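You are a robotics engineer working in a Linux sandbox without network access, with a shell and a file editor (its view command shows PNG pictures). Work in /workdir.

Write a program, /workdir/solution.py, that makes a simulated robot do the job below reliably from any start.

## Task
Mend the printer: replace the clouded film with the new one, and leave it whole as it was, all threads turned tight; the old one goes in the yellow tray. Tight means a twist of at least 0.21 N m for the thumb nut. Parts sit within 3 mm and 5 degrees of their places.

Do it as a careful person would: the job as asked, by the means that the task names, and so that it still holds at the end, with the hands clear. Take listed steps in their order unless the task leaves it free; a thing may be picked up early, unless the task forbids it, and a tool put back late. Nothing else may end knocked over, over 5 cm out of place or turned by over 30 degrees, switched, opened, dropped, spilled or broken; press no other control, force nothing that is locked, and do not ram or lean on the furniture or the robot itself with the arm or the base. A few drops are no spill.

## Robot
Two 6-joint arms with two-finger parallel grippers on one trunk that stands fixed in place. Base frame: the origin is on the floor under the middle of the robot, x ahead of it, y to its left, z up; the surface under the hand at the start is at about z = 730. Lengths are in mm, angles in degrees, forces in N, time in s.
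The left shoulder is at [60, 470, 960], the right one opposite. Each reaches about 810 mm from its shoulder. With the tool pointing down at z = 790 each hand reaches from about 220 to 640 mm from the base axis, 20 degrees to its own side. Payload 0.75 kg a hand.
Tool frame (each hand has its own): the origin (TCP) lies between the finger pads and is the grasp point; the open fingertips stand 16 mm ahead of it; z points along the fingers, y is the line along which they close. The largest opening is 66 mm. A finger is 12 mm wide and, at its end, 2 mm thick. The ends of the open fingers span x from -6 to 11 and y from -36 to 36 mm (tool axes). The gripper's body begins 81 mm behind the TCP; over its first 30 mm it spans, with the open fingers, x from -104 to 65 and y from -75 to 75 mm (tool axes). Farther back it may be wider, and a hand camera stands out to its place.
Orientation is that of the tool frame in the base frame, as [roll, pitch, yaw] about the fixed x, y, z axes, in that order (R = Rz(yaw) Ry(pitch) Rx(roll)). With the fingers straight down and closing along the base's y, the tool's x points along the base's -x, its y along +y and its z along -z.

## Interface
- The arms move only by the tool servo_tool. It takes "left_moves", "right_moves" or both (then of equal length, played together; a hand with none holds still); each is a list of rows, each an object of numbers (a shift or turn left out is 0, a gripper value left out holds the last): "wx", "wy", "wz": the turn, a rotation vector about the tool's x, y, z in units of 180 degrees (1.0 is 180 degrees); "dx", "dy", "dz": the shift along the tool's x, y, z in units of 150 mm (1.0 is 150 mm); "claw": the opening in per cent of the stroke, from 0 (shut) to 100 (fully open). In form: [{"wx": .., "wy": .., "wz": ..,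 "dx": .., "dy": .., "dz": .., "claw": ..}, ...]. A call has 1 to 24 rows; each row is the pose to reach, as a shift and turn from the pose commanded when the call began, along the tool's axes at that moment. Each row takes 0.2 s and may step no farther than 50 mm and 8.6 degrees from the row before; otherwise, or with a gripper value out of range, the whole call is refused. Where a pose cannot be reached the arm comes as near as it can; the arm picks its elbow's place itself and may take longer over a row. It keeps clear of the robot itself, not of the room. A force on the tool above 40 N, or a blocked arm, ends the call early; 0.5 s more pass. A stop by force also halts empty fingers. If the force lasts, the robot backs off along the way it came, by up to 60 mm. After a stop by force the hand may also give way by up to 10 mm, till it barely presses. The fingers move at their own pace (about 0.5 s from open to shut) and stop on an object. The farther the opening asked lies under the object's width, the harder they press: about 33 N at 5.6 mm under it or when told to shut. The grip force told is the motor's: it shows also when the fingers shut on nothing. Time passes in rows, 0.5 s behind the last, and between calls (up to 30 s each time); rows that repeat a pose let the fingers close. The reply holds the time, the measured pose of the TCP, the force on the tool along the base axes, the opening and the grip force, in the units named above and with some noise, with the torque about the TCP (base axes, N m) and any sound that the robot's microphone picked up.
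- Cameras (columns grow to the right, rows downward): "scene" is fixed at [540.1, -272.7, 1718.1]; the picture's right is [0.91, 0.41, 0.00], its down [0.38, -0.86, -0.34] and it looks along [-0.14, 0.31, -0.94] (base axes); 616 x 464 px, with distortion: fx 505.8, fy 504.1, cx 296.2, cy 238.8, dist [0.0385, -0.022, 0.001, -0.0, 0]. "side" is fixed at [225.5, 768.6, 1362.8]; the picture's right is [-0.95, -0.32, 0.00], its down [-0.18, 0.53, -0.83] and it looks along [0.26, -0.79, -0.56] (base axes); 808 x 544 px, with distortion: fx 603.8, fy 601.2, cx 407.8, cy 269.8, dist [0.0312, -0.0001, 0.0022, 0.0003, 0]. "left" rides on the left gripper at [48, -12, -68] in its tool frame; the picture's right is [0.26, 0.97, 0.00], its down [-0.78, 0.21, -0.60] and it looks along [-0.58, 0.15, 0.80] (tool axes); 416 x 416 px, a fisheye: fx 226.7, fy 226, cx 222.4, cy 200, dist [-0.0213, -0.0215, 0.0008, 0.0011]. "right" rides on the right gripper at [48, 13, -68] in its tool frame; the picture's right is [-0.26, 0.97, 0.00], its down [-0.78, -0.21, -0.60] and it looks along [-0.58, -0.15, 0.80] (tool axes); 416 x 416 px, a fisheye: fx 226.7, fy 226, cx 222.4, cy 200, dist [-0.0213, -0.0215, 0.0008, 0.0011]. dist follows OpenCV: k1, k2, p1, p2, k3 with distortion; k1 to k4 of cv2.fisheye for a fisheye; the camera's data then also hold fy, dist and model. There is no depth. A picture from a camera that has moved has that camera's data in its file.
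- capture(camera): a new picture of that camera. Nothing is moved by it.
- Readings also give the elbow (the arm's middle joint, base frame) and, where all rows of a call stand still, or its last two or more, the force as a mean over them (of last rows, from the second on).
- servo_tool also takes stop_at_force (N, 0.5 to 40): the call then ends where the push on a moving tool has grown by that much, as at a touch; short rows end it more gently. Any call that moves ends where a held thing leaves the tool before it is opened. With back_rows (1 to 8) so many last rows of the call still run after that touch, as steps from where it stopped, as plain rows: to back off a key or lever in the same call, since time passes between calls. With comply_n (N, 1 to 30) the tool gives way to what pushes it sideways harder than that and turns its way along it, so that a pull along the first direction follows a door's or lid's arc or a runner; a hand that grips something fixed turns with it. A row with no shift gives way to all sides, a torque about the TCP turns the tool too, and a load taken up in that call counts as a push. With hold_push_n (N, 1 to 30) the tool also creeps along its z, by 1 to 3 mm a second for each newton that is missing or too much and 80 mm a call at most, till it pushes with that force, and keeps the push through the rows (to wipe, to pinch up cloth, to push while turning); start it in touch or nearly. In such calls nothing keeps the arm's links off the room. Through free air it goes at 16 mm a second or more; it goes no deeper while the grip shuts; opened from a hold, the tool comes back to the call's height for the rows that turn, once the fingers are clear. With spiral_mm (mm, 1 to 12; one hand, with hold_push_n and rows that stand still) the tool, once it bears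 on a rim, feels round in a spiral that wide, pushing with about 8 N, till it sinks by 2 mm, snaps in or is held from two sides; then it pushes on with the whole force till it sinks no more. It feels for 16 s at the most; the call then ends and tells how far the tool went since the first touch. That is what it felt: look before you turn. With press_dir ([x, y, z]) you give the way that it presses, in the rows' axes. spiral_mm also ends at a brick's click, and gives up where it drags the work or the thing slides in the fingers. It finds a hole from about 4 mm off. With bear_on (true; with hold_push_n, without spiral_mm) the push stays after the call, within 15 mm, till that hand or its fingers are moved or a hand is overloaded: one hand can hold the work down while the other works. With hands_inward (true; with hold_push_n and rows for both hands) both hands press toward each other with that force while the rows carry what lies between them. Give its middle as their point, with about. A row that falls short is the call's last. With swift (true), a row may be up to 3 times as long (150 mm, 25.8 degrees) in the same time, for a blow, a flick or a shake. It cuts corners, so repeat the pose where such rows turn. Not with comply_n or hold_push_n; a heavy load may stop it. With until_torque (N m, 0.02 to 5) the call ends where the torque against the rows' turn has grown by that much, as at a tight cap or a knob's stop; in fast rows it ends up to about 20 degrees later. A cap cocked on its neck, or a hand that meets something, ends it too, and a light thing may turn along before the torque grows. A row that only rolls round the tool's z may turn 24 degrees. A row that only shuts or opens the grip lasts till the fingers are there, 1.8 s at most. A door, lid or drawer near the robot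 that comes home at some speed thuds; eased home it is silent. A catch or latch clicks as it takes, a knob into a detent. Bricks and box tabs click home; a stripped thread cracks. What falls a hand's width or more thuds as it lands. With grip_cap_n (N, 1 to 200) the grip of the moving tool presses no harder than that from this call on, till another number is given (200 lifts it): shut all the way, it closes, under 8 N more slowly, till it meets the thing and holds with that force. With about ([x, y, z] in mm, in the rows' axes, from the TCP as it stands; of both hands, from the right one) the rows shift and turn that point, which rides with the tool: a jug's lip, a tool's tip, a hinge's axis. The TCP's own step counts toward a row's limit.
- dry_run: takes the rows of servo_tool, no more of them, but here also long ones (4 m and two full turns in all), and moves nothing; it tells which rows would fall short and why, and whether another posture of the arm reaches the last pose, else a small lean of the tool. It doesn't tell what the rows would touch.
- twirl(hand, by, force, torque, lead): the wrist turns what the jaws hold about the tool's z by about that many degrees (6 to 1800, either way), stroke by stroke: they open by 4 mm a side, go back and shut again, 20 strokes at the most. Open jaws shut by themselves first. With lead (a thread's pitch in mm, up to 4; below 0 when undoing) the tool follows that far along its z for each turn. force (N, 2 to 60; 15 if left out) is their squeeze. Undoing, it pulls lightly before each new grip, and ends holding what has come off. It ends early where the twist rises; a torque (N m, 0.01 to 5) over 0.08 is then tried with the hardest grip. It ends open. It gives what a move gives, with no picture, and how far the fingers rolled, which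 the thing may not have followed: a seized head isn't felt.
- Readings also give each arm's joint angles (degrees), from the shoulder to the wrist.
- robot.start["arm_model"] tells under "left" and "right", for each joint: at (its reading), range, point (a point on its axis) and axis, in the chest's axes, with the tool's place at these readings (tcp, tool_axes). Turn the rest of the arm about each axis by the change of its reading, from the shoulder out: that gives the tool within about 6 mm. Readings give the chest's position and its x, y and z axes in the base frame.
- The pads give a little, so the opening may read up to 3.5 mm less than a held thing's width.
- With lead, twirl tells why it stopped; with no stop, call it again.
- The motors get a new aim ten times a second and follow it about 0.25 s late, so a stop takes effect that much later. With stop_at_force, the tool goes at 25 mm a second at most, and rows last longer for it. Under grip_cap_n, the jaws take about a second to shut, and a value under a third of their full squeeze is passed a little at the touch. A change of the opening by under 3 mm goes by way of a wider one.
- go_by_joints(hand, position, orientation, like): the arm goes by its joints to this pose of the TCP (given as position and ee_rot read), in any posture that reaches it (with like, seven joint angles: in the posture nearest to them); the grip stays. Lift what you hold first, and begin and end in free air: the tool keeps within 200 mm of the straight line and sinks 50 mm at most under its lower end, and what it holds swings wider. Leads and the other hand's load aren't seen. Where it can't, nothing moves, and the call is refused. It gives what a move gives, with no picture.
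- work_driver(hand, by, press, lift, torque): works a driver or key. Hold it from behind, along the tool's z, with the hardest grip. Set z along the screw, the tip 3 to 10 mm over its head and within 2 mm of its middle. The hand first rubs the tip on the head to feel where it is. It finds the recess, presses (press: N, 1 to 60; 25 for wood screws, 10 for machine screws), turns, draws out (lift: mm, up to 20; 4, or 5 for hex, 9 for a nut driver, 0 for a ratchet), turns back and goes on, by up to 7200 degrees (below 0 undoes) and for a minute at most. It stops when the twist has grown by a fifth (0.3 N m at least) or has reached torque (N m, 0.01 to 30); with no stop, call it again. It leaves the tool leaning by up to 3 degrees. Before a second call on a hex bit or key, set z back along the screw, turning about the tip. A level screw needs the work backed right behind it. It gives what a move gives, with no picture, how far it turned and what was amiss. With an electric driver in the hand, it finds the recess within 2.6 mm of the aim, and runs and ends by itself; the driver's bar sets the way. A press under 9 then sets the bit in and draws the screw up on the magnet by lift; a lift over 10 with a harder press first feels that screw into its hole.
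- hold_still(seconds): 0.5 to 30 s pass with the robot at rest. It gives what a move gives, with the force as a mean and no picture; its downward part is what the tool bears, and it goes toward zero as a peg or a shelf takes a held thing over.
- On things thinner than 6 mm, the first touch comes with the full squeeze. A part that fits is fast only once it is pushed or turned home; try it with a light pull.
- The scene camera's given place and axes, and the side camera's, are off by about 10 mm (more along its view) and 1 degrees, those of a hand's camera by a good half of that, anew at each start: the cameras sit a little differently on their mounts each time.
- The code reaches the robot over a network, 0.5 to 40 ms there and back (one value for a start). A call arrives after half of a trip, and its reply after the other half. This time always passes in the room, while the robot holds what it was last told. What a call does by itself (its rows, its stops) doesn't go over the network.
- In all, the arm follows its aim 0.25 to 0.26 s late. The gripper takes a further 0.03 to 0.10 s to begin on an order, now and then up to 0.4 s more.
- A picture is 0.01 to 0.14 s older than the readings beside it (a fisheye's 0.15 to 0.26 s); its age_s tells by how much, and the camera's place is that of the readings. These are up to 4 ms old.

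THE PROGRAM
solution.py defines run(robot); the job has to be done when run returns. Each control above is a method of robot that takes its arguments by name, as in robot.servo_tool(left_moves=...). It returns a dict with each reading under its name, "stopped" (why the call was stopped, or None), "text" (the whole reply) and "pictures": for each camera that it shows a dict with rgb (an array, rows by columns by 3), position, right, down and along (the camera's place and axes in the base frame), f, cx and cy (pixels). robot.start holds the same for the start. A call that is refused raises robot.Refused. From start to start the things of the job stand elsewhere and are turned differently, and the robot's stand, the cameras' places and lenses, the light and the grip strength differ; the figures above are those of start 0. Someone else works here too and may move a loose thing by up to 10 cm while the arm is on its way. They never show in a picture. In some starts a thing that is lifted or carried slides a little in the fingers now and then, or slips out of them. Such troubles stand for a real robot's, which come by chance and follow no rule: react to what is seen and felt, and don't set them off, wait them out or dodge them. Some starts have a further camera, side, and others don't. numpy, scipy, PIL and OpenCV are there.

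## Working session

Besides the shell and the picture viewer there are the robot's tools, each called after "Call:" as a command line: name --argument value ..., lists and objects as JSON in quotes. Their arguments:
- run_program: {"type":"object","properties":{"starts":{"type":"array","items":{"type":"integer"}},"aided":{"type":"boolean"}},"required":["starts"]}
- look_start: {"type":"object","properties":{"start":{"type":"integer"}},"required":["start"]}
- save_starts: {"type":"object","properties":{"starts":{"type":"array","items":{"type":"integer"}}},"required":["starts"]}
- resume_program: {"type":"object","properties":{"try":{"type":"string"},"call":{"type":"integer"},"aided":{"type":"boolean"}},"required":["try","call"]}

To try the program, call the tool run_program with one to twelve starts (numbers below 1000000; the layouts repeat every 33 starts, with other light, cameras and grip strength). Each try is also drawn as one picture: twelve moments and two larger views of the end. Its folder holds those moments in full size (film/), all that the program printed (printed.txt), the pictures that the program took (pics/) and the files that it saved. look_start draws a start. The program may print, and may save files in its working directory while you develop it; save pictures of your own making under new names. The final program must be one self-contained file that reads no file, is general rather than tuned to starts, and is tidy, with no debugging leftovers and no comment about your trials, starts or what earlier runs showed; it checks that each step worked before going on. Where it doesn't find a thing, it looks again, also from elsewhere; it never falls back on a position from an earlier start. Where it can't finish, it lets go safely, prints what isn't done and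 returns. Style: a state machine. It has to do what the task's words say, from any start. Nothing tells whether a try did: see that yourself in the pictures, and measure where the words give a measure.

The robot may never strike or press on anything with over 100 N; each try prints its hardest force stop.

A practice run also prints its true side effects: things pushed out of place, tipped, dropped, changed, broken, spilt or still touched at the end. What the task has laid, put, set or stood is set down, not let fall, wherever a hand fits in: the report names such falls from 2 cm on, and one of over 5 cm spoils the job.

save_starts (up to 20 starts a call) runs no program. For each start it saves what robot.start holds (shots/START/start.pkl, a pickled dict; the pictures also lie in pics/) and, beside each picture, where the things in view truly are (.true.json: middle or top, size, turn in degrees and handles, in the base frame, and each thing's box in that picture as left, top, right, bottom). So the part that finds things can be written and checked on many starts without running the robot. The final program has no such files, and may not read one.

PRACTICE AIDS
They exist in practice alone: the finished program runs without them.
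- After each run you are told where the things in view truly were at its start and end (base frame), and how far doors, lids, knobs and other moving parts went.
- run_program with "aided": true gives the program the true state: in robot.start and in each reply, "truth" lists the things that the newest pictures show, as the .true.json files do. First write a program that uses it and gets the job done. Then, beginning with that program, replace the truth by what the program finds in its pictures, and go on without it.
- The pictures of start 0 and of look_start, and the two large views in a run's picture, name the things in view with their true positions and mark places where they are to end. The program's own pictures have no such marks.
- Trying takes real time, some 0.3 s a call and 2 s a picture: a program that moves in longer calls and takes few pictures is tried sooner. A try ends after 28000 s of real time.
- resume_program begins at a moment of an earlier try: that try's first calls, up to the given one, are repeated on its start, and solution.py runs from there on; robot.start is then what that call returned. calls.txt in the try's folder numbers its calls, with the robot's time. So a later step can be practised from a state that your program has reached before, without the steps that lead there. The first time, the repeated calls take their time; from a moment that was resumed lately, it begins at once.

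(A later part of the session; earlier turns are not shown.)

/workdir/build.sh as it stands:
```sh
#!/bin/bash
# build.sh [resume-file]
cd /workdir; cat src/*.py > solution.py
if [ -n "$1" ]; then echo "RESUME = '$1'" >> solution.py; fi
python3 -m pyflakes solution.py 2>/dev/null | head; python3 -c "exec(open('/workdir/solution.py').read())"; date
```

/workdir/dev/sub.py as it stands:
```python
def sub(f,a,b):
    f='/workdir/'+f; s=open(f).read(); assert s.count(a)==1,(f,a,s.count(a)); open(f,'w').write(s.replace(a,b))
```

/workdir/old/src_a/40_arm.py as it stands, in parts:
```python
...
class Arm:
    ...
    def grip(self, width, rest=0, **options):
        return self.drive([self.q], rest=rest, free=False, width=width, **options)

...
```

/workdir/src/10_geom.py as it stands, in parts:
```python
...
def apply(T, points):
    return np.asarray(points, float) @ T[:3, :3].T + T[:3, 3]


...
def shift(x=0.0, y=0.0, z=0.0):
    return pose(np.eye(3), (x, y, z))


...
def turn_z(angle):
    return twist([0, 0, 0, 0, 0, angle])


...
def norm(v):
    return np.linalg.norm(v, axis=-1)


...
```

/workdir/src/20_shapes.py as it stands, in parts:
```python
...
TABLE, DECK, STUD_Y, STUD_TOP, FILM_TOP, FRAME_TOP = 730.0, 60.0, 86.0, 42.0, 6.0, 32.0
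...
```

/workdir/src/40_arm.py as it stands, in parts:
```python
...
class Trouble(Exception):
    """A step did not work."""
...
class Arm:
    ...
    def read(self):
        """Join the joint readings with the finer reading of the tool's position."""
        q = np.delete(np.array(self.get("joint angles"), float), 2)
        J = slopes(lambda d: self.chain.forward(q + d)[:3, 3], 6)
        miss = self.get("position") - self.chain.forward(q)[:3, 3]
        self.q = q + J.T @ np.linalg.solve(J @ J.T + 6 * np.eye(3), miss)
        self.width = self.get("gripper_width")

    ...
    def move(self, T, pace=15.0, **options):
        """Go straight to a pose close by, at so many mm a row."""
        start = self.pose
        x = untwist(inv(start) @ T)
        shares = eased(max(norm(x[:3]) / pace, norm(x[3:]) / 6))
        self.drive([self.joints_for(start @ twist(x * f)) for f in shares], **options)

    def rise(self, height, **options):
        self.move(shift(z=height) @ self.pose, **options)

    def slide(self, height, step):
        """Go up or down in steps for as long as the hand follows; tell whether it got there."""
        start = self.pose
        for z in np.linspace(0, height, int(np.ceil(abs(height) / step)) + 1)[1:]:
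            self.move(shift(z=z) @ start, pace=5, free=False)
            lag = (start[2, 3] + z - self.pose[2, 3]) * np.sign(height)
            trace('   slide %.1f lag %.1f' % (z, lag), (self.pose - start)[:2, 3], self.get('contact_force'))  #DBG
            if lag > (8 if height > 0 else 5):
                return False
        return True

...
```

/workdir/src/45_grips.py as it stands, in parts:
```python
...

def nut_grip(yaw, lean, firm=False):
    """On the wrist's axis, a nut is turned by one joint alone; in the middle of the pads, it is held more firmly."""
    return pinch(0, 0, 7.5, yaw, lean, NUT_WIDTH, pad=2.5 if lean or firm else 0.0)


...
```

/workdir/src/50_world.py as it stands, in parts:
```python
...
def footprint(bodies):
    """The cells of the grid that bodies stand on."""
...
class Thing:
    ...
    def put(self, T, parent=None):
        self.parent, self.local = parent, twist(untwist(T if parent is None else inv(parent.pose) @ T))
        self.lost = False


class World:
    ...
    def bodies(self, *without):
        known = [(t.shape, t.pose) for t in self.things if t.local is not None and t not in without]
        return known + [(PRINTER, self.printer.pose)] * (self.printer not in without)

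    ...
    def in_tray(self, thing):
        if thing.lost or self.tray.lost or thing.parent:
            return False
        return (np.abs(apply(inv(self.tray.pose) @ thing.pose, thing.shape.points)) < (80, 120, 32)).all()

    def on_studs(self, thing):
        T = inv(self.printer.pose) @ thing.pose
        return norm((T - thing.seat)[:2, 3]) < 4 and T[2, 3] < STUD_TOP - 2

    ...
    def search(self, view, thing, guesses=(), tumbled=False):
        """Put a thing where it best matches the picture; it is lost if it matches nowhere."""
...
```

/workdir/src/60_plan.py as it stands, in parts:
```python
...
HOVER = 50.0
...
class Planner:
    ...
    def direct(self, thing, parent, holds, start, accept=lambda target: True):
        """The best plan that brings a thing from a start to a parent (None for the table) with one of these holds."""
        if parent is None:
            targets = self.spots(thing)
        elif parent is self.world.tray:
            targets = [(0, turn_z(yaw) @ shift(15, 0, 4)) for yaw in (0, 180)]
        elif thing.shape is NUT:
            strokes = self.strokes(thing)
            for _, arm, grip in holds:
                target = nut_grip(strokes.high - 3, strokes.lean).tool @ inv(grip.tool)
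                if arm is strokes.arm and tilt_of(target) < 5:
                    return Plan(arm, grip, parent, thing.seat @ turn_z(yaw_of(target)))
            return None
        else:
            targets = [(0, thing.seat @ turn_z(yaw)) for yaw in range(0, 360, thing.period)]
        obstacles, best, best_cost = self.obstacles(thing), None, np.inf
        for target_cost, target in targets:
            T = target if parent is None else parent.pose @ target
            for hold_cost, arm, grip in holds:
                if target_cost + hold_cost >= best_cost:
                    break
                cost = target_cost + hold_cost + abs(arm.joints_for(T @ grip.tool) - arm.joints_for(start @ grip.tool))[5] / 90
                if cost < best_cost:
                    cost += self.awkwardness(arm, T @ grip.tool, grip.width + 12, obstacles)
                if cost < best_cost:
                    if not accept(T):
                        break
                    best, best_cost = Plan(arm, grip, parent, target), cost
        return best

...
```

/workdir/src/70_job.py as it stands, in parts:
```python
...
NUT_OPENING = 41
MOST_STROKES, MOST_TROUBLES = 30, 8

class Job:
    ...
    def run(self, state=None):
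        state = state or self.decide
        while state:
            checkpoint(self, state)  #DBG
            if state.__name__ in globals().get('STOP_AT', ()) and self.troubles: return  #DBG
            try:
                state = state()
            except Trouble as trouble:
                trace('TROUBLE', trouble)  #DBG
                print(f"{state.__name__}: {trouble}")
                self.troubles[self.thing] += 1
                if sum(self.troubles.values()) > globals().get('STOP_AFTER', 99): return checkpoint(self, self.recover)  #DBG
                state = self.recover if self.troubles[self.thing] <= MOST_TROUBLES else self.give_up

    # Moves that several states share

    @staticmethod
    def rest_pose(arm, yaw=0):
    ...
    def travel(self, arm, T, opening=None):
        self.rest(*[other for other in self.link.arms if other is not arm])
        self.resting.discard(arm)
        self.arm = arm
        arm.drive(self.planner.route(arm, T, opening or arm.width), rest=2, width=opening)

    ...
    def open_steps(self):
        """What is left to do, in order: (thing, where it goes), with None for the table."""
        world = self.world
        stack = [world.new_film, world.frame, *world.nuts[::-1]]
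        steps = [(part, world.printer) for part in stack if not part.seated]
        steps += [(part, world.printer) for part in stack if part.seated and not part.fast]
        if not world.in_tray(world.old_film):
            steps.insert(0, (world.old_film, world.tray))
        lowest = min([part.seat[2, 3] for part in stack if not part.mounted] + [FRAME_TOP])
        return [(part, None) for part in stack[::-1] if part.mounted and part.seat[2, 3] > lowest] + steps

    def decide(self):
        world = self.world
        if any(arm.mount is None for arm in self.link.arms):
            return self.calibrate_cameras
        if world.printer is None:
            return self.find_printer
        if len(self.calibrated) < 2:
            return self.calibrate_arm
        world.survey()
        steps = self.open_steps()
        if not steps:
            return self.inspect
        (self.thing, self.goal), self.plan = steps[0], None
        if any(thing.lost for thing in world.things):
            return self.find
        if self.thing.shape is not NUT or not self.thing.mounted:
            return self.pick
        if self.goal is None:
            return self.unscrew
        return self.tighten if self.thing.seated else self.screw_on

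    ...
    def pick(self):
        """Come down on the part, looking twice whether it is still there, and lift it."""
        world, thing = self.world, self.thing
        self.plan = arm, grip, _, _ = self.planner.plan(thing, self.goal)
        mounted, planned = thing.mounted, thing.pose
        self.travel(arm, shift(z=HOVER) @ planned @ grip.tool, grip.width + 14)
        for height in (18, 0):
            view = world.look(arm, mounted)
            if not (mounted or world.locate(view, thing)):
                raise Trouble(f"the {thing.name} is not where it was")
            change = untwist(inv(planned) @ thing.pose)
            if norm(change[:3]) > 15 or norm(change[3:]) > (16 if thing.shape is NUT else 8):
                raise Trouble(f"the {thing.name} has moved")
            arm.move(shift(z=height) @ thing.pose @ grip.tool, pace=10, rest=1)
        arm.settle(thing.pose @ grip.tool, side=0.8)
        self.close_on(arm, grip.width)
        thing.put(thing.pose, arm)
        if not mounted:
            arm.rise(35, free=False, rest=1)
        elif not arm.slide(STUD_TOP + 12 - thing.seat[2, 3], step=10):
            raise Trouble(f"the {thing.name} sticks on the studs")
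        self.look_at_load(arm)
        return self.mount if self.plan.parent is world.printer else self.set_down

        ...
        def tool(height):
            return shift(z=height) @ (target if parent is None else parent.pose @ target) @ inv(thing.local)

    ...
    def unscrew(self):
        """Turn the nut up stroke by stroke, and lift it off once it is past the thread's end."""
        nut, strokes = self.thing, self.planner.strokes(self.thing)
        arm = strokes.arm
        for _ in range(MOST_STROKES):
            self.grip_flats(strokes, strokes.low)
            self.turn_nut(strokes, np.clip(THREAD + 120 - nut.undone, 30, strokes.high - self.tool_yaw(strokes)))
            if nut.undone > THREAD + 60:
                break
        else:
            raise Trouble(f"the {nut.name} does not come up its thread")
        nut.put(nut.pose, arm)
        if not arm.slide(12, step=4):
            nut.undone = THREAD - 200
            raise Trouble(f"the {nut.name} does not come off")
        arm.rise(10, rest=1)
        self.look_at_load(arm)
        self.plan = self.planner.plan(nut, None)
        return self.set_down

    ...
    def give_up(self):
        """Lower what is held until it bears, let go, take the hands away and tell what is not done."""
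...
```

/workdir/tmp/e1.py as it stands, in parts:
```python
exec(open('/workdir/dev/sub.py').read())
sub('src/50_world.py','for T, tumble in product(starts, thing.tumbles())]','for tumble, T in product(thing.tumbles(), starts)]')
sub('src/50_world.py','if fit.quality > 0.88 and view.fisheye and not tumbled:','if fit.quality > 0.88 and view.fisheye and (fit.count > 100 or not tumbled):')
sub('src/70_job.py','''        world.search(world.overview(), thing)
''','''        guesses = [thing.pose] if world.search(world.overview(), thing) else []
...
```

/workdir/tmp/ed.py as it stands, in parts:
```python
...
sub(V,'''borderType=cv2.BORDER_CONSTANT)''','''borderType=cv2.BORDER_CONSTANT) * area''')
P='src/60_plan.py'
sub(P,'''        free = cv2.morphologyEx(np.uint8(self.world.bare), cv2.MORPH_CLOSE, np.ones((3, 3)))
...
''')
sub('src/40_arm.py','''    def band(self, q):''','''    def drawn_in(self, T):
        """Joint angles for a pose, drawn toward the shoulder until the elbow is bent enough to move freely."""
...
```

```bash
cd /workdir; cat dev/around.sh; grep -c "frame sticks" runs/02[1-9]*/log.txt | grep -v ":0"; dev/around.sh 029_start602 14 4 | cut -c1-200; dev/around.sh 029_start611 14 22| cut -c1-200; grep -n "search.*frame\|plan frame" runs/029_start605/log.txt | cut -c1-170
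```

```text
#!/bin/bash
# around.sh RUN [before] [after]: log lines around troubles
grep -B${2:-12} -A${3:-2} TROUBLE /workdir/runs/$1/log.txt | cut -c1-190
runs/029_start602/log.txt:2
runs/029_start611/log.txt:1
[131 218s]   search right right thumb nut q 0.90 54 [304.33 -87.62 728.21] 135 tilt 1 
[131 218s] STATE decide right thumb nut cpu 22
[132 218s]   search scene left thumb nut q 1.00 16 [277.82 102.94 728.99] 89 tilt 0 
[132 218s]   search scene new film q 0.97 56 [ 369.4  -218.45  727.68] 163 tilt 0 
[132 218s]   search scene tray q 0.86 67 [399.94 277.26 728.39] 90 tilt 0 
[132 218s] STATE pick frame cpu 23
[132 218s]   plan frame right yaw 90 lean 0 NoneType [ 537.   -210.    728.37] 0
[132 218s]   route right 788 1 11 [30. 29.]
[134 224s]   look right q 0.90 335 [ 0.36  0.29 -0.07  0.34 -0.17  0.1 ]
[136 226s]   look right q 0.91 381 [-0.53 -0.82 -0.77  0.28 -0.02  0.05]
[137 228s]    settled 0 [-0.49  0.62 -0.51  0.18  0.15  0.19]
[138 229s]   grip 8.3 32.7
[139 231s]    slide 9.6 lag 7.4 [-0.36 -0.81] [3.3, 3.9, -14.4]
[140 232s]    slide 19.2 lag 9.3 [-0.21 -0.5 ] [4.7, 7.2, -15.1]
[140 232s] TROUBLE the frame sticks on the studs
[140 232s] STATE recover frame cpu 24
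[142 234s]    slide -4.7 lag 0.5 [0.21 0.05] [-3.3, -4.9, 3.5]
[143 235s]    slide -9.3 lag -0.0 [-0.01 -0.35] [-11.8, -16.6, 3.3]
[144 236s]    slide -14.0 lag 2.8 [-0.12 -0.57] [-11.9, -15.7, 6.2]
--
[154 249s]   search scene new film q 0.98 128 [ 369.34 -218.44  727.68] 163 tilt 0 
[154 249s]   search scene tray q 0.71 40 [401.12 277.5  728.23] 90 tilt 0 
[154 249s] STATE pick frame cpu 29
[154 249s]   plan frame right yaw 90 lean 10 NoneType [ 537.   -210.    728.23] 0
[154 249s]   route left 788 0 13 [30. 30.]
[155 255s]   route right 788 0 11 [30. 29.]
[157 258s]   look right q 0.87 362 [-0.04  0.08  0.3   0.22  0.1  -0.02]
[159 260s]   look right q 0.87 396 [-0.41 -0.32  0.2   0.23  0.11 -0.04]
[163 264s]    settled 3 [-0.36 -0.15 -0.52 -0.04  0.36  0.17]
[164 265s]   grip 8.6 32.3
[165 267s]    slide 9.6 lag 4.4 [-0.36 -0.87] [5.3, 7.9, -10.6]
[166 268s]    slide 19.2 lag 3.1 [-0.35  0.52] [7.1, 10.4, -9.3]
[167 270s]    slide 28.8 lag 2.5 [-0.15  0.73] [11.9, 17.6, -8.3]
[168 271s]    slide 38.4 lag 9.3 [-0.68 -0.5 ] [3.5, 5.8, -15.4]
[168 271s] TROUBLE the frame sticks on the studs
[168 271s] STATE recover frame cpu 30
[170 273s]    slide -4.7 lag 1.5 [0.23 0.08] [-1.5, -1.9, 5.7]
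[171 274s]    slide -9.3 lag 3.1 [0.13 0.29] [-0.1, 0.5, 8.2]
[172 275s]    slide -14.0 lag -1.5 [0.05 0.12] [-0.3, -0.1, 3.1]
[133 228s] STATE decide right thumb nut cpu 22
[134 228s]   search scene left thumb nut q 1.00 17 [269.12 134.77 729.25] 30 tilt 0 
[134 228s]   search scene new film q 1.00 83 [ 362.02 -135.74  728.43] 86 tilt 0 
[134 228s]   search scene tray q 0.52 51 [355.73 276.57 728.47] 90 tilt 0 
[134 228s] STATE pick frame cpu 24
[134 228s]   plan frame right yaw 90 lean 0 NoneType [ 555.   -180.    729.25] -30
[134 228s]   route right 789 1 9 [25. 29.]
[136 233s]   look right q 0.87 308 [-0.15  0.33 -0.28  0.34 -0.03  0.08]
[138 236s]   look right q 0.90 381 [-0.06 -0.03 -0.13  0.29 -0.11  0.09]
[141 239s]    settled 2 [ 0.03 -0.14 -0.21  0.26 -0.03  0.17]
[142 240s]   grip 8.6 33.0
[143 241s]    slide 9.6 lag 2.4 [-0.69 -0.79] [9.8, 17.3, -9.3]
[144 243s]    slide 19.2 lag 4.9 [-0.78 -0.65] [1.3, 4.6, -12.4]
[145 244s]    slide 28.8 lag 8.4 [-0.92 -0.36] [6.0, 10.5, -15.8]
[145 244s] TROUBLE the frame sticks on the studs
[145 244s] STATE recover frame cpu 25
[147 246s]    slide -4.7 lag -0.7 [-0.18 -0.06] [3.4, 3.0, 3.7]
[148 246s]    slide -9.3 lag -1.6 [0.04 0.28] [-13.2, -20.2, -1.2]
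[149 247s]    slide -14.0 lag 0.9 [0.22 0.43] [9.3, 14.6, 0.1]
[150 248s]    slide -18.7 lag 1.9 [0.39 0.65] [-6.8, -11.5, 4.1]
[151 250s]    slide -23.3 lag 5.2 [0.69 1.59] [-10.4, -18.9, 8.0]
[154 253s] STATE decide frame cpu 25
[155 253s]   search scene left thumb nut q 1.00 17 [269.13 134.78 729.24] 30 tilt 0 
[155 253s]   search scene tray q 0.52 51 [355.74 276.59 728.47] 90 tilt 0 
[155 253s] STATE find clouded film cpu 26
[155 253s]   route right 789 0 15 [ 7. 30.]
[157 257s]   search scene frame q 0.94 44 [386.98  24.81 789.24] -1 tilt 0 
[157 257s]   route left 789 0 10 [30. 30.]
[159 261s]   look left q 0.95 144 [ 0.43  0.65  0.34 -0.   -0.14  0.06]
[159 261s]   search left frame q 0.98 123 [386.36  25.34 794.24] 0 tilt 0 
[159 261s] STATE decide frame cpu 28
[160 261s]   search scene new film q 1.00 102 [ 362.07 -135.64  728.43] 86 tilt 0 
[160 261s]   search scene tray q 0.70 50 [359.98 276.71 728.46] 90 tilt 0 
[160 261s] STATE pick frame cpu 29
[160 261s]   plan frame right yaw 90 lean 10 NoneType [ 537.   -210.    729.08] -30
[160 261s]   route left 789 0 13 [30. 30.]
[161 267s]   route right 789 0 11 [30. 29.]
155:[135 229s]   plan frame right yaw 90 lean 10 NoneType [ 294.   -105.    728.91] 30
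177:[158 261s]   search right frame q 0.81 237 [ 293.94 -104.24  728.89] 30 tilt 0 
181:[159 261s]   search scene frame q 0.86 95 [ 291.19 -103.98  728.89] 30 tilt 0 
215:[186 302s]   search scene frame q 0.93 162 [ 291.39 -103.78  728.88] 30 tilt 0 
263:[223 347s]   plan frame right yaw 90 lean 10 Printer [0. 0. 6.] 0
266:[225 355s]   search right frame q 0.80 231 [ 260.09 -144.87  729.19] 29 tilt 0 
275:[230 360s]   plan frame right yaw -90 lean 0 Printer [0. 0. 6.] 180
278:[232 367s]   search right frame q 0.77 222 [ 259.61 -146.46  727.83] 29 tilt 1 
280:[234 370s]   search right frame q 0.68 222 [ 260.41 -145.86  728.46] 29 tilt 1 
315:[270 409s]   search right frame q 0.95 145 [428.57  28.54 794.88] 0 tilt 0 
517:[445 668s]   search left frame q 0.98 115 [428.4   29.24 795.41] 0 tilt 0 
```

```bash
cd /workdir && export OMP_NUM_THREADS=1 && python3 dev/tight.py 029 | cut -c1-220
```

```text
029_start600
   l: L0 OK n9 max0.51 m2 0.47 turnnan totnan |
   r: L0 OK n11 max0.51 m2 0.49 turnnan totnan |
029_start601
   l: L0 OK n9 max0.50 m2 0.49 turnnan totnan |
   r: L20 OK n9 max0.51 m2 0.48 turnnan totnan |
029_start602
   l: L0 OK n10 max0.53 m2 0.51 turnnan totnan |
   r: L0 OK n9 max0.53 m2 0.52 turnnan totnan |
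029_start603
   l: L0 OK n10 max0.53 m2 0.47 turnnan totnan |
   r: L0 OK n10 max0.50 m2 0.49 turnnan totnan |
029_start604
   l: L30 OK n10 max0.62 m2 0.57 turnnan totnan |
   r: L0 OK n10 max0.50 m2 0.46 turnnan totnan |
029_start605
   l: L0 OK n10 max0.48 m2 0.47 turnnan totnan |
   r: L0 OK n11 max0.50 m2 0.49 turnnan totnan |
029_start606
   l: L0 OK n9 max0.53 m2 0.51 turnnan totnan |
   r: L0 OK n9 max0.52 m2 0.48 turnnan totnan |
029_start607
   l: L0 OK n10 max0.56 m2 0.52 turnnan totnan |
   r: L0 OK n9 max0.50 m2 0.46 turnnan totnan |
029_start608
   l: L0 OK n9 max0.57 m2 0.53 turnnan totnan |
   r: L0 OK n9 max0.52 m2 0.51 turnnan totnan |
029_start609
   l: L0 OK n9 max0.50 m2 0.49 turnnan totnan |
   r: L0 OK n11 max0.51 m2 0.49 turnnan totnan |
029_start610
   l: L20 OK n6 max0.55 m2 0.50 turnnan totnan |
   r: L0 OK n10 max0.53 m2 0.52 turnnan totnan |
029_start611
   l: L0 OK n11 max0.50 m2 0.49 turnnan totnan |
   r: L0 OK n9 max0.50 m2 0.50 turnnan totnan |
```

```bash
cd /workdir && cat > dev/lifts.py <<'E'
import re,glob,sys
for b in sys.argv[1:]:
  for f in sorted(glob.glob(f'/workdir/runs/{b}*/log.txt')):
    t=open(f).read();out=[]
    for seg in t.split('STATE ')[1:]:
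        if seg.startswith('pick frame') and 'slide' in seg:
            p=re.search(r'plan frame (\w+) yaw (-?\d+) lean (-?\d+)',seg)
            l=re.findall(r'slide (\S+) lag (\S+) \[(.*?)\]',seg)
            out.append(f"{p[1][0]}{p[2]} L{p[3]} "+' '.join(x[1] for x in l))
    if out: print(f.split('/')[-2],' | '.join(out))
E
python3 dev/lifts.py 022 023 029
```

```text
022_start135 r-90 L0 2.8 3.1 -0.3 | r90 L0 2.3 3.6 3.9 2.0 3.2
022_start136 r90 L10 5.0 3.0 4.7 4.8 3.5
022_start137 r90 L0 5.5 5.2 1.5 4.6 3.0
022_start139 l90 L0 1.9 3.2 1.5 1.1 0.8
022_start141 r90 L0 3.4 3.4 4.2 3.8 3.2
022_start142 r90 L0 3.9 5.5 2.5 5.1 4.3
022_start143 r90 L10 6.4 4.8 5.3 3.5 4.8
022_start144 r90 L0 4.0 4.5 3.7 6.0 4.1
022_start145 r-90 L0 3.2 3.3 3.5 1.9 1.9
022_start146 r90 L0 5.6 4.7 3.2 6.3 3.8
022_start147 r-90 L0 2.6 4.6 3.0 6.0 3.7
022_start149 r90 L0 6.6 2.6 6.2 7.6 3.8
023_start184 r-90 L0 5.8 3.1 3.7 2.8 2.3
023_start185 r-90 L-10 3.8 5.7 4.7 3.9 4.7
023_start186 r90 L0 6.0 4.7 3.0 1.0 3.1
023_start187 r90 L0 2.8 3.4 3.7 1.8 2.5
023_start188 r-90 L0 4.2 3.0 4.0 5.7 3.7
023_start189 l-90 L0 5.6 4.7 5.7 4.9 2.7
023_start190 r-90 L-10 6.4 4.5 6.0 1.4 5.5
023_start191 r-90 L0 2.0 4.3 2.5 0.2 2.8
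023_start193 r90 L0 3.3 2.9 3.4 3.6 2.7
023_start194 l-90 L0 5.0 5.6 4.0 5.1 5.1
023_start195 l-90 L-10 2.1 2.8 3.0 2.6 3.1
023_start197 r90 L0 3.8 3.0 3.9 4.8 4.3
029_start600 r-90 L0 2.1 3.1 3.0 3.3 1.2
029_start601 l-90 L0 4.7 3.7 4.5 4.7 3.6
029_start602 r90 L0 7.4 9.3 | r90 L10 4.4 3.1 2.5 9.3 | r90 L0 3.1 4.7 2.2 5.1 6.2
029_start603 r90 L0 1.6 3.3 4.5 2.8 3.6
029_start604 r90 L0 6.0 5.7 5.2 2.2 5.5
029_start605 r90 L10 6.3 5.8 5.7 4.9 3.3
029_start606 r90 L0 4.9 4.5 1.9 5.6 1.0
029_start607 r-90 L0 2.2 2.4 3.0 2.9 2.2
029_start608 r90 L0 6.0 5.9 4.2 5.7 4.8
029_start609 r-90 L0 4.1 5.8 5.9 6.5 4.6
029_start610 r-90 L0 2.1 2.4 3.7 3.6 2.6
029_start611 r90 L0 2.4 4.9 8.4 | r90 L10 5.1 5.5 4.9 5.3 3.5
```

```bash
cd /workdir && export OMP_NUM_THREADS=1 OPENBLAS_NUM_THREADS=1 && grep -c STATE runs/029*/log.txt | tr '\n' ' ' && python3 - <<'E'
exec(open('dev/sub.py').read())
sub('src/40_arm.py','''    def slide(self, height, step):
        """Go up or down in steps for as long as the hand follows; tell whether it got there."""''','''    def slide(self, height, step, most_lag=5):
        """Go up or down in steps for as long as the hand follows; tell whether it got there."""''')
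sub('src/40_arm.py','if lag > (8 if height > 0 else 5):','if lag > most_lag:')
sub('src/70_job.py','arm.slide(12, step=4)','arm.slide(12, step=4, most_lag=8)')
sub('src/60_plan.py','targets = [(0, thing.seat @ turn_z(yaw)) for yaw in range(0, 360, thing.period)]','targets = [(0, thing.seat)]')
sub('src/45_grips.py','''def nut_grip(''','''def backed_off(tool, distance):
    """A tool pose raised so that the fingers keep their distance from what lies between them."""
    way = np.array([0, 0, 1]) - tool[2, 1] * tool[:3, 1]
    return shift(*way * distance / norm(way)) @ tool


def nut_grip(''')
sub('src/50_world.py','''    def on_studs(self, thing):''','''    def strays(self):
        """The loose parts that lie on or under something else, the uppermost first."""
        loose = [t for t in self.things if t.grips and t.parent is None and t.local is not None
                 and not (t is self.old_film and self.in_tray(t))]
        piled = [t for t in loose if (footprint([(t.shape, t.pose)]) & footprint(self.bodies(t))).sum() > 30]
        return sorted(piled, key=lambda t: -apply(t.pose, t.shape.points)[:, 2].mean())

    def on_studs(self, thing):''')
sub('src/70_job.py','''        return [(part, None) for part in stack[::-1] if part.mounted and part.seat[2, 3] > lowest] + steps
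''','''        in_the_way = world.strays()[:1] + [part for part in stack[::-1] if part.mounted and part.seat[2, 3] > lowest]
        return [(part, world.tray if part is world.old_film else None) for part in in_the_way] + steps
''')
sub('src/70_job.py','''        if any(thing.lost for thing in world.things):
            return self.find
''','''        for thing in world.strays()[:1] or world.things:
            if thing.lost:
                self.thing = thing
                return self.find
''')
sub('src/70_job.py','''        world = self.world
        thing = self.thing = next(thing for thing in world.things if thing.lost)
''','''        world, thing = self.world, self.thing
''')
sub('src/70_job.py','self.travel(arm, shift(z=HOVER) @ planned @ grip.tool, grip.width + 14)','self.travel(arm, backed_off(planned @ grip.tool, HOVER), grip.width + 14)')
sub('src/70_job.py','arm.move(shift(z=height) @ thing.pose @ grip.tool, pace=10, rest=1)','arm.move(backed_off(thing.pose @ grip.tool, height), pace=10, rest=1)')
sub('src/70_job.py','''        thing.put(thing.pose, arm)
        if not mounted:
            arm.rise(35, free=False, rest=1)
        elif not arm.slide(STUD_TOP + 12 - thing.seat[2, 3], step=10):
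            raise Trouble(f"the {thing.name} sticks on the studs")
''','''        may_catch = mounted or thing in world.strays()
        thing.put(thing.pose, arm)
        if not may_catch:
            arm.rise(35, free=False, rest=1)
        elif not arm.slide(STUD_TOP + 8, step=10, most_lag=13):
            raise Trouble(f"the {thing.name} does not come free")
''')
sub('src/70_job.py','MOST_STROKES, MOST_TROUBLES = 30, 8','MOST_STROKES, MOST_TROUBLES, MOST_STATES = 30, 8, 200')
sub('src/70_job.py','''        while state:
''','''        for _ in range(MOST_STATES):
''')
sub('src/70_job.py','''                state = self.recover if self.troubles[self.thing] <= MOST_TROUBLES else self.give_up
''','''                state = self.recover if self.troubles[self.thing] <= MOST_TROUBLES else self.give_up
            if state is None:
                return
        self.give_up()
''')
E
./build.sh; cat dev/fake.py | head -40
```

```text
runs/029_start600/log.txt:43 runs/029_start601/log.txt:43 runs/029_start602/log.txt:53 runs/029_start603/log.txt:45 runs/029_start604/log.txt:43 runs/029_start605/log.txt:46 runs/029_start606/log.txt:43 runs/029_start607/log.txt:43 runs/029_start608/log.txt:45 runs/029_start609/log.txt:46 runs/029_start610/log.txt:43 runs/029_start611/log.txt:48 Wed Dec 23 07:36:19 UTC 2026
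# kinematic stand-in for the robot: checks planning and control flow offline (perception is replaced by belief)
exec(open('/workdir/dev/off.py').read())
import json
class Fake:
    class Refused(Exception): pass
    def __init__(s,i):
        s.i=i;s.start=pickle.load(open(f'/workdir/shots/{i}/start.pkl','rb'));s.t=0;s.truth={}
        for f in glob.glob(f'/workdir/shots/{i}/pics/*.true.json'):
            for t in json.load(open(f))['things']:
                if 'centre' in t: s.truth[t['name']]=t
        s.r={k:v for k,v in s.start.items() if k!='pictures'};s.r['text']='';s.r['stopped']=None
    def capture(s,camera): return dict(text='',stopped=None,pictures=s.start['pictures'])
def patch(r,job,jitter=None):
    w=job.world
    def drive(self,path,rest=0,free=True,width=None):
        for q in path:
            if joint_margin(q)<-3: raise Trouble(f'beyond reach {q}')
        r.t+=0.5*(1+len(path)//24)+0.2*(len(path)+rest)+0.3*(width is not None);LOG['t']=r.t;LOG['calls']+=1
        q=np.array(path[-1]);th=w.held_by(self)
        if th and LOG['state'].split()[0] in('set_down','mount'):
            low=w.table+4*(job.plan.parent is w.tray) if LOG['state'].startswith('set_down') else 790+th.seat[2,3]+6*(th.shape is NUT)
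            d=low-(self.pose_at(q)@th.local)[2,3]
            if d>0:q=self.joints_for(shift(z=d)@self.pose_at(q))
        self.q=q
        if width is not None:self.width=width
    Arm.drive=drive;Arm.fix_command=lambda self:None
    def so(self,width,rest=0): self.width=width;r.t+=1
    Arm.set_opening=so
    Job.close_on=lambda self,arm,width: so(arm,width)
    globals()['fit_mount']=lambda shots,nom:(nom,1)
    World.look=lambda *a,**k:None
    World.measure=lambda *a,**k:True
    def loc(self,view,th):
        self.place(th,th.pose);return True
    World.locate=loc
    Arm.grips=lambda self,w:abs(self.width-w)<1
    get=Arm.__dict__.get('_get') or Arm.get;Arm._get=get
    Arm.get=lambda self,k:[0,0,0.13+max(0,-job.thing.undone)*0.0125] if k=='torque' else get(self,k)
    c=r.truth['small printer']['centre'];P=shift(c[0]-22,c[1],790)
    def fp(self,view):
```

```bash
cd /workdir && export OMP_NUM_THREADS=1 OPENBLAS_NUM_THREADS=1 && python3 - <<'E'
exec(open('dev/sub.py').read())
sub('src/70_job.py','arm.slide(STUD_TOP + 8, step=10, most_lag=13)','arm.slide(STUD_TOP + 12, step=11, most_lag=13)')
E
timeout 500 python3 dev/fake.py 0 10 31 2>&1 | tail -5 | cut -c1-250; ./build.sh; echo "DROPS=['frame off','frame on','clouded film off','new film on']" >> solution.py
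```

```text
0 [433. -25.] sim 436 cpu 7 [('l', 0, 336), ('r', 0, 336)] [('l', -15, 0, -148, 115, 90), ('r', 75, 0, -157, 10, 120), ('r', -90, -10, -166, -140, 180), ('l', -90, 10), ('r', -90, 0), ('r', -90, -10)] 790d 790d 890d 890dd 870dd 850d 790d 790d
The new film is in, both thumb nuts are tight, and the clouded film lies in the tray.
10 [483. -75.] sim 537 cpu 5 [('l', 30, 120), ('r', 0, 336)] [('l', -75, 30, -117, 120, 60), ('r', 75, 0, 63, -195, 90), ('r', 90, 0, -162, -30, 0), ('l', -90, 30), ('r', -90, 0), ('r', 90, 0)] 790d 790dd 870 910dd 870d 790d 790dd 790d
The new film is in, both thumb nuts are tight, and the clouded film lies in the tray.
31 [383.  25.] sim 426 cpu 6 [('l', 0, 336), ('r', 0, 336)] [('l', -15, 0, -116, 125, 0), ('r', 75, 0, -125, -100, 120), ('r', 90, 0, 208, -235, 0), ('l', -90, 0), ('r', -90, 0), ('r', 90, 0)] 790d 790d 890dd 890dd 890d 870dd 790d 790d
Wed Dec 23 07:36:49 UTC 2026
```

Call:
run_program --starts '[198,199,200,201,202,203]' --aided true

```text
start 198: the program ran to its end; ended at 522 s after 297 calls; force stops 0; side effects: vat film old was dropped, not set down; picture: runs/030_start198/film.png
truly, at the start (base frame, mm): new film middle [458.0, -214.0, 740.0], turned 2.0 degrees; vat frame middle [433.0, -25.0, 809.0], turned -90.0 degrees; thumb nut middle [433.0, 61.0, 832.0], turned -90.0 degrees; thumb nut middle [433.0, -111.0, 832.0], turned -90.0 degrees; clouded film middle [423.0, -25.0, 800.0], turned -90.0 degrees; yellow tray top [405.0, 225.0, 734.0], turned -90.0 degrees; yellow tray middle [405.0, 225.0, 742.0], turned -90.0 degrees; small printer middle [455.0, -25.0, 837.0], turned -90.0 degrees; vat film leaflet middle [739.0, 212.0, 863.0], turned -88.0 degrees; printed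 van middle [335.0, 515.0, 739.0], turned 10.0 degrees; magnet tin middle [455.0, 510.0, 738.0], turned -98.0 degrees
truly, at the end (base frame, mm): new film middle [458.0, -214.0, 740.0], turned 2.0 degrees; vat frame middle [268.0, 5.0, 743.0], turned 90.0 degrees; thumb nut middle [367.0, 107.0, 740.0], turned -151.0 degrees; thumb nut middle [316.0, -144.0, 740.0], turned 29.0 degrees; clouded film middle [368.0, 178.0, 765.0], turned -20.0 degrees; yellow tray top [405.0, 225.0, 734.0], turned -90.0 degrees; printed van middle [335.0, 515.0, 739.0], turned 10.0 degrees; magnet tin middle [455.0, 510.0, 738.0], turned -98.0 degrees; deckhouse middle [460.0, -598.0, 747.0], turned -95.0 degrees; ballast block middle [380.0, -625.0, 739.0], turned -82.0 degrees; brown parts box right side middle [383.0, 616.0, 731.0], turned to 0.0 degrees (shut 90.0, open 0.0); towing bollard middle [545.0, -555.0, 743.0], turned -98.0 degrees; brown parts box right back ear middle [467.0, 616.0, 731.0], turned to 0.0 degrees (shut 90.0, open 0.0); brown parts box right front ear middle [296.0, 616.0, 731.0], turned to -0.0 degrees (shut 90.0, open 0.0); towing winch middle [550.0, -635.0, 744.0], turned -80.0 degrees; brown parts box right lid wing middle [549.0, 627.0, 731.0], turned to 0.0 degrees (shut 90.0, open 0.0)
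truly, parts that move: brown parts box right side turns from 90 (shut) to 0 (open) degrees: 0 at the start, 0 to 0 on the way, 0 at the end; brown parts box right back ear turns from 90 (shut) to 0 (open) degrees: 0 at the start, 0 to 0 on the way, 0 at the end; brown parts box right front ear turns from 90 (shut) to 0 (open) degrees: -0 at the start, -0 to -0 on the way, -0 at the end; brown parts box right lid wing turns from 90 (shut) to 0 (open) degrees: 0 at the start, 0 to 0 on the way, 0 at the end; brown parts box back wall turns from 90 (shut) to 0 (open) degrees: -0 at the start, -0 to -0 on the way, -0 at the end; brown parts box front wall turns from 90 (shut) to 0 (open) degrees: -0 at the start, -0 to -0 on the way, -0 at the end
pick: test drop
set_down: test drop
pick: the fingers shut to 0.0 mm, not on the clouded film
pick: the fingers shut to 0.0 mm, not on the clouded film
pick: the fingers shut to 0.0 mm, not on the clouded film
pick: the fingers shut to 0.0 mm, not on the clouded film
pick: the fingers shut to 0.0 mm, not on the clouded film
pick: the fingers shut to 0.0 mm, not on the clouded film
pick: the fingers shut to 0.0 mm, not on the clouded film
pick: the fingers shut to 0.0 mm, not on the clouded film
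The printer is not mended.
Not done: the clouded film is not put in the tray.
Not done: the clouded film is not put in the tray.
Not done: the new film is not fitted.
Not done: the frame is not fitted.
Not done: the right thumb nut is not fitted.
Not done: the left thumb nut is not fitted.

start 199: the program ran to its end; ended at 417 s after 246 calls; force stops 0; side effects: vat film old was dropped, not set down; picture: runs/030_start199/film.png
truly, at the start (base frame, mm): new film middle [459.0, -332.0, 740.0], turned -133.0 degrees; vat frame middle [433.0, -125.0, 809.0], turned -90.0 degrees; thumb nut middle [433.0, -39.0, 832.0], turned -90.0 degrees; thumb nut middle [433.0, -211.0, 832.0], turned -90.0 degrees; clouded film middle [423.0, -125.0, 800.0], turned -90.0 degrees; yellow tray top [405.0, 125.0, 734.0], turned -90.0 degrees; yellow tray middle [405.0, 125.0, 742.0], turned -90.0 degrees; small printer middle [455.0, -125.0, 837.0], turned -90.0 degrees
truly, at the end (base frame, mm): new film middle [459.0, -332.0, 740.0], turned -133.0 degrees; vat frame middle [281.0, -299.0, 743.0], turned 90.0 degrees; thumb nut middle [297.0, -27.0, 741.0], turned 31.0 degrees; thumb nut middle [563.0, -386.0, 740.0], turned -1.0 degrees; clouded film middle [253.0, -81.0, 750.0], turned -68.0 degrees; yellow tray top [405.0, 125.0, 734.0], turned -90.0 degrees; brown parts box right side middle [383.0, 516.0, 731.0], turned to 0.0 degrees (shut 90.0, open 0.0); printed van middle [335.0, 415.0, 739.0], turned 10.0 degrees; brown parts box right back ear middle [467.0, 516.0, 731.0], turned to 0.0 degrees (shut 90.0, open 0.0); magnet tin middle [455.0, 410.0, 738.0], turned -98.0 degrees; brown parts box middle [383.0, 620.0, 731.0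], turned -90.0 degrees; brown parts box back wall middle [468.0, 620.0, 731.0], turned to -0.0 degrees (shut 90.0, open 0.0); brown parts box right lid wing middle [549.0, 527.0, 731.0], turned to 0.0 degrees (shut 90.0, open 0.0); deckhouse middle [460.0, -698.0, 747.0], turned -95.0 degrees; towing bollard middle [545.0, -655.0, 743.0], turned -98.0 degrees; brown parts box lid middle [547.0, 620.0, 731.0], turned to -0.0 degrees (shut 90.0, open 0.0)
truly, parts that move: brown parts box right side turns from 90 (shut) to 0 (open) degrees: 0 at the start, 0 to 0 on the way, 0 at the end; brown parts box right back ear turns from 90 (shut) to 0 (open) degrees: 0 at the start, 0 to 0 on the way, 0 at the end; brown parts box right front ear turns from 90 (shut) to 0 (open) degrees: -0 at the start, -0 to -0 on the way, -0 at the end; brown parts box back wall turns from 90 (shut) to 0 (open) degrees: -0 at the start, -0 to -0 on the way, -0 at the end; brown parts box front wall turns from 90 (shut) to 0 (open) degrees: -0 at the start, -0 to -0 on the way, -0 at the end; brown parts box right lid wing turns from 90 (shut) to 0 (open) degrees: 0 at the start, 0 to 0 on the way, 0 at the end; brown parts box wall top turns from 90 (shut) to 0 (open) degrees: -0 at the start, -0 to -0 on the way, -0 at the end; brown parts box lid turns from 90 (shut) to 0 (open) degrees: -0 at the start, -0 to -0 on the way, -0 at the end
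pick: test drop
set_down: test drop
pick: there is no way to move the clouded film
pick: there is no way to move the clouded film
pick: there is no way to move the clouded film
pick: there is no way to move the clouded film
pick: there is no way to move the clouded film
pick: there is no way to move the clouded film
pick: there is no way to move the clouded film
pick: there is no way to move the clouded film
The printer is not mended.
Not done: the clouded film is not put in the tray.
Not done: the new film is not fitted.
Not done: the frame is not fitted.
Not done: the right thumb nut is not fitted.
Not done: the left thumb nut is not fitted.

start 200: the program ran to its end; ended at 887 s after 598 calls; force stops 0; side effects: none; picture: runs/030_start200/film.png
truly, at the start (base frame, mm): new film middle [402.0, -365.0, 740.0], turned 69.0 degrees; vat frame middle [383.0, -75.0, 809.0], turned -90.0 degrees; thumb nut middle [383.0, 11.0, 832.0], turned -90.0 degrees; thumb nut middle [383.0, -161.0, 832.0], turned -90.0 degrees; clouded film middle [373.0, -75.0, 800.0], turned -90.0 degrees; yellow tray top [355.0, 175.0, 734.0], turned -90.0 degrees; small printer middle [405.0, -75.0, 837.0], turned -90.0 degrees; yellow tray middle [355.0, 175.0, 742.0], turned -90.0 degrees; vat film leaflet middle [636.0, 84.0, 863.0], turned -93.0 degrees; sealed resin bottle middle [740.0, -300.0, 822.0], turned -98.0 degrees
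truly, at the end (base frame, mm): new film middle [372.0, -74.0, 800.0], turned -90.0 degrees; vat frame middle [381.0, -76.0, 809.0], turned -89.0 degrees; thumb nut middle [381.0, 11.0, 832.0], turned 173.0 degrees; thumb nut middle [383.0, -161.0, 832.0], turned -46.0 degrees; clouded film middle [359.0, 174.0, 744.0], turned 0.0 degrees; yellow tray top [355.0, 175.0, 734.0], turned -90.0 degrees; magnet tin middle [405.0, 460.0, 738.0], turned -98.0 degrees; brown parts box right back ear middle [417.0, 566.0, 731.0], turned to 0.0 degrees (shut 90.0, open 0.0); brown parts box right side middle [333.0, 566.0, 731.0], turned to 0.0 degrees (shut 90.0, open 0.0); printed van middle [285.0, 465.0, 739.0], turned 10.0 degrees; deckhouse middle [410.0, -648.0, 747.0], turned -95.0 degrees; brown parts box right lid wing middle [499.0, 577.0, 731.0], turned to 0.0 degrees (shut 90.0, open 0.0); towing bollard middle [495.0, -605.0, 743.0], turned -98.0 degrees; brown parts box right front ear middle [247.0, 566.0, 731.0], turned to -0.0 degrees (shut 90.0, open 0.0); brown parts box back wall middle [418.0, 670.0, 731.0], turned to -0.0 degrees (shut 90.0, open 0.0); ballast block middle [330.0, -675.0, 739.0], turned -82.0 degrees
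truly, parts that move: brown parts box right back ear turns from 90 (shut) to 0 (open) degrees: 0 at the start, 0 to 0 on the way, 0 at the end; brown parts box right side turns from 90 (shut) to 0 (open) degrees: 0 at the start, 0 to 0 on the way, 0 at the end; brown parts box right lid wing turns from 90 (shut) to 0 (open) degrees: 0 at the start, 0 to 0 on the way, 0 at the end; brown parts box right front ear turns from 90 (shut) to 0 (open) degrees: -0 at the start, -0 to -0 on the way, -0 at the end; brown parts box back wall turns from 90 (shut) to 0 (open) degrees: -0 at the start, -0 to -0 on the way, -0 at the end; brown parts box lid turns from 90 (shut) to 0 (open) degrees: -0 at the start, -0 to -0 on the way, -0 at the end
set_down: test drop
pick: test drop
mount: stopped in row 1 (right hand): the held thing left the tool; the commanded pose is now the measured one
The new film is in, both thumb nuts are tight, and the clouded film lies in the tray.

start 201: the program ran to its end; ended at 848 s after 503 calls; force stops 0; side effects: none; picture: runs/030_start201/film.png
truly, at the start (base frame, mm): new film middle [427.0, -238.0, 740.0], turned -16.0 degrees; vat frame middle [383.0, -25.0, 809.0], turned -90.0 degrees; thumb nut middle [383.0, 61.0, 832.0], turned -90.0 degrees; thumb nut middle [383.0, -111.0, 832.0], turned -90.0 degrees; clouded film middle [373.0, -25.0, 800.0], turned -90.0 degrees; yellow tray top [355.0, 225.0, 734.0], turned -90.0 degrees; small printer middle [405.0, -25.0, 837.0], turned -90.0 degrees; yellow tray middle [355.0, 225.0, 742.0], turned -90.0 degrees; vat film leaflet middle [632.0, 216.0, 863.0], turned -93.0 degrees
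truly, at the end (base frame, mm): new film middle [372.0, -24.0, 800.0], turned -90.0 degrees; vat frame middle [383.0, -24.0, 809.0], turned -90.0 degrees; thumb nut middle [383.0, 61.0, 832.0], turned 5.0 degrees; thumb nut middle [383.0, -111.0, 832.0], turned 16.0 degrees; clouded film middle [362.0, 221.0, 744.0], turned -180.0 degrees; yellow tray top [355.0, 225.0, 734.0], turned -90.0 degrees; magnet tin middle [405.0, 510.0, 738.0], turned -98.0 degrees; deckhouse middle [410.0, -598.0, 747.0], turned -95.0 degrees; towing bollard middle [495.0, -555.0, 743.0], turned -98.0 degrees; printed van middle [285.0, 515.0, 739.0], turned 10.0 degrees; brown parts box right back ear middle [417.0, 616.0, 731.0], turned to 0.0 degrees (shut 90.0, open 0.0); ballast block middle [330.0, -625.0, 739.0], turned -82.0 degrees; towing winch middle [500.0, -635.0, 744.0], turned -80.0 degrees; brown parts box right lid wing middle [499.0, 627.0, 731.0], turned to 0.0 degrees (shut 90.0, open 0.0); brown parts box lid middle [497.0, 720.0, 731.0], turned to -0.0 degrees (shut 90.0, open 0.0); brown parts box lid flap middle [571.0, 720.0, 731.0], turned to 0.0 degrees (shut 90.0, open 0.0)
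truly, parts that move: brown parts box right back ear turns from 90 (shut) to 0 (open) degrees: 0 at the start, 0 to 0 on the way, 0 at the end; brown parts box right side turns from 90 (shut) to 0 (open) degrees: 0 at the start, 0 to 0 on the way, 0 at the end; brown parts box right lid wing turns from 90 (shut) to 0 (open) degrees: 0 at the start, 0 to 0 on the way, 0 at the end; brown parts box right front ear turns from 90 (shut) to 0 (open) degrees: -0 at the start, -0 to -0 on the way, -0 at the end; brown parts box back wall turns from 90 (shut) to 0 (open) degrees: -0 at the start, -0 to -0 on the way, -0 at the end; brown parts box lid turns from 90 (shut) to 0 (open) degrees: -0 at the start, -0 to -0 on the way, -0 at the end; brown parts box lid flap turns from 90 (shut) to 0 (open) degrees: 0 at the start, 0 to 0 on the way, 0 at the end; brown parts box front wall turns from 90 (shut) to 0 (open) degrees: -0 at the start, -0 to -0 on the way, -0 at the end
set_down: test drop
pick: test drop
mount: test drop
mount: test drop
The new film is in, both thumb nuts are tight, and the clouded film lies in the tray.

start 202: the program ran to its end; ended at 846 s after 564 calls; force stops 0; side effects: none; picture: runs/030_start202/film.png
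truly, at the start (base frame, mm): new film middle [510.0, -192.0, 740.0], turned 161.0 degrees; vat frame middle [433.0, 25.0, 809.0], turned -90.0 degrees; thumb nut middle [433.0, 111.0, 832.0], turned -90.0 degrees; thumb nut middle [433.0, -61.0, 832.0], turned -90.0 degrees; clouded film middle [423.0, 25.0, 800.0], turned -90.0 degrees; yellow tray top [405.0, 275.0, 734.0], turned -90.0 degrees; small printer middle [455.0, 25.0, 837.0], turned -90.0 degrees; yellow tray middle [405.0, 275.0, 742.0], turned -90.0 degrees
truly, at the end (base frame, mm): new film middle [424.0, 26.0, 800.0], turned -90.0 degrees; vat frame middle [434.0, 26.0, 809.0], turned -90.0 degrees; thumb nut middle [433.0, 111.0, 832.0], turned -137.0 degrees; thumb nut middle [433.0, -61.0, 832.0], turned 56.0 degrees; clouded film middle [409.0, 270.0, 744.0], turned 180.0 degrees; yellow tray top [405.0, 275.0, 734.0], turned -90.0 degrees; deckhouse middle [460.0, -548.0, 747.0], turned -95.0 degrees; ballast block middle [380.0, -575.0, 739.0], turned -82.0 degrees; magnet tin middle [455.0, 560.0, 738.0], turned -98.0 degrees; printed van middle [335.0, 565.0, 739.0], turned 10.0 degrees; towing bollard middle [545.0, -505.0, 743.0], turned -98.0 degrees; towing winch middle [550.0, -585.0, 744.0], turned -80.0 degrees; brown parts box right side middle [383.0, 666.0, 731.0], turned to 0.0 degrees (shut 90.0, open 0.0); brown parts box right back ear middle [467.0, 666.0, 731.0], turned to 0.0 degrees (shut 90.0, open 0.0); brown parts box right front ear middle [297.0, 666.0, 731.0], turned to -0.0 degrees (shut 90.0, open 0.0); yellow tray middle [405.0, 275.0, 742.0], turned -90.0 degrees
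truly, parts that move: brown parts box right side turns from 90 (shut) to 0 (open) degrees: 0 at the start, 0 to 0 on the way, 0 at the end; brown parts box right back ear turns from 90 (shut) to 0 (open) degrees: 0 at the start, 0 to 0 on the way, 0 at the end; brown parts box right front ear turns from 90 (shut) to 0 (open) degrees: -0 at the start, -0 to -0 on the way, -0 at the end; brown parts box right lid wing turns from 90 (shut) to 0 (open) degrees: 0 at the start, 0 to 0 on the way, 0 at the end
set_down: test drop
pick: test drop
mount: test drop
pick: test drop
The new film is in, both thumb nuts are tight, and the clouded film lies in the tray.

start 203: the program ran to its end; ended at 779 s after 503 calls; force stops 0; side effects: none; picture: runs/030_start203/film.png
truly, at the start (base frame, mm): new film middle [277.0, -195.0, 740.0], turned -110.0 degrees; vat frame middle [383.0, 25.0, 809.0], turned -90.0 degrees; thumb nut middle [383.0, 111.0, 832.0], turned -90.0 degrees; thumb nut middle [383.0, -61.0, 832.0], turned -90.0 degrees; clouded film middle [373.0, 25.0, 800.0], turned -90.0 degrees; yellow tray top [355.0, 275.0, 734.0], turned -90.0 degrees; small printer middle [405.0, 25.0, 837.0], turned -90.0 degrees; yellow tray middle [355.0, 275.0, 742.0], turned -90.0 degrees; vat film leaflet middle [660.0, 206.0, 863.0], turned -101.0 degrees
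truly, at the end (base frame, mm): new film middle [372.0, 25.0, 800.0], turned -90.0 degrees; vat frame middle [383.0, 26.0, 809.0], turned -91.0 degrees; thumb nut middle [383.0, 111.0, 832.0], turned 12.0 degrees; thumb nut middle [382.0, -61.0, 832.0], turned 143.0 degrees; clouded film middle [361.0, 274.0, 744.0], turned -1.0 degrees; yellow tray top [355.0, 275.0, 734.0], turned -90.0 degrees; deckhouse middle [410.0, -548.0, 747.0], turned -95.0 degrees; magnet tin middle [405.0, 560.0, 738.0], turned -98.0 degrees; towing bollard middle [495.0, -505.0, 743.0], turned -98.0 degrees; ballast block middle [330.0, -575.0, 739.0], turned -82.0 degrees; towing winch middle [500.0, -585.0, 744.0], turned -80.0 degrees; printed van middle [285.0, 565.0, 739.0], turned 10.0 degrees; brown parts box right back ear middle [417.0, 666.0, 731.0], turned to 0.0 degrees (shut 90.0, open 0.0); brown parts box right side middle [333.0, 666.0, 731.0], turned to 0.0 degrees (shut 90.0, open 0.0); brown parts box right lid wing middle [499.0, 677.0, 731.0], turned to 0.0 degrees (shut 90.0, open 0.0); brown parts box right front ear middle [247.0, 666.0, 731.0], turned to -0.0 degrees (shut 90.0, open 0.0)
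truly, parts that move: brown parts box right back ear turns from 90 (shut) to 0 (open) degrees: 0 at the start, 0 to 0 on the way, 0 at the end; brown parts box right side turns from 90 (shut) to 0 (open) degrees: 0 at the start, 0 to 0 on the way, 0 at the end; brown parts box right lid wing turns from 90 (shut) to 0 (open) degrees: 0 at the start, 0 to 0 on the way, 0 at the end; brown parts box right front ear turns from 90 (shut) to 0 (open) degrees: -0 at the start, -0 to -0 on the way, -0 at the end; brown parts box back wall turns from 90 (shut) to 0 (open) degrees: -0 at the start, -0 to -0 on the way, -0 at the end
pick: test drop
pick: test drop
mount: test drop
mount: test drop
The new film is in, both thumb nuts are tight, and the clouded film lies in the tray.
```

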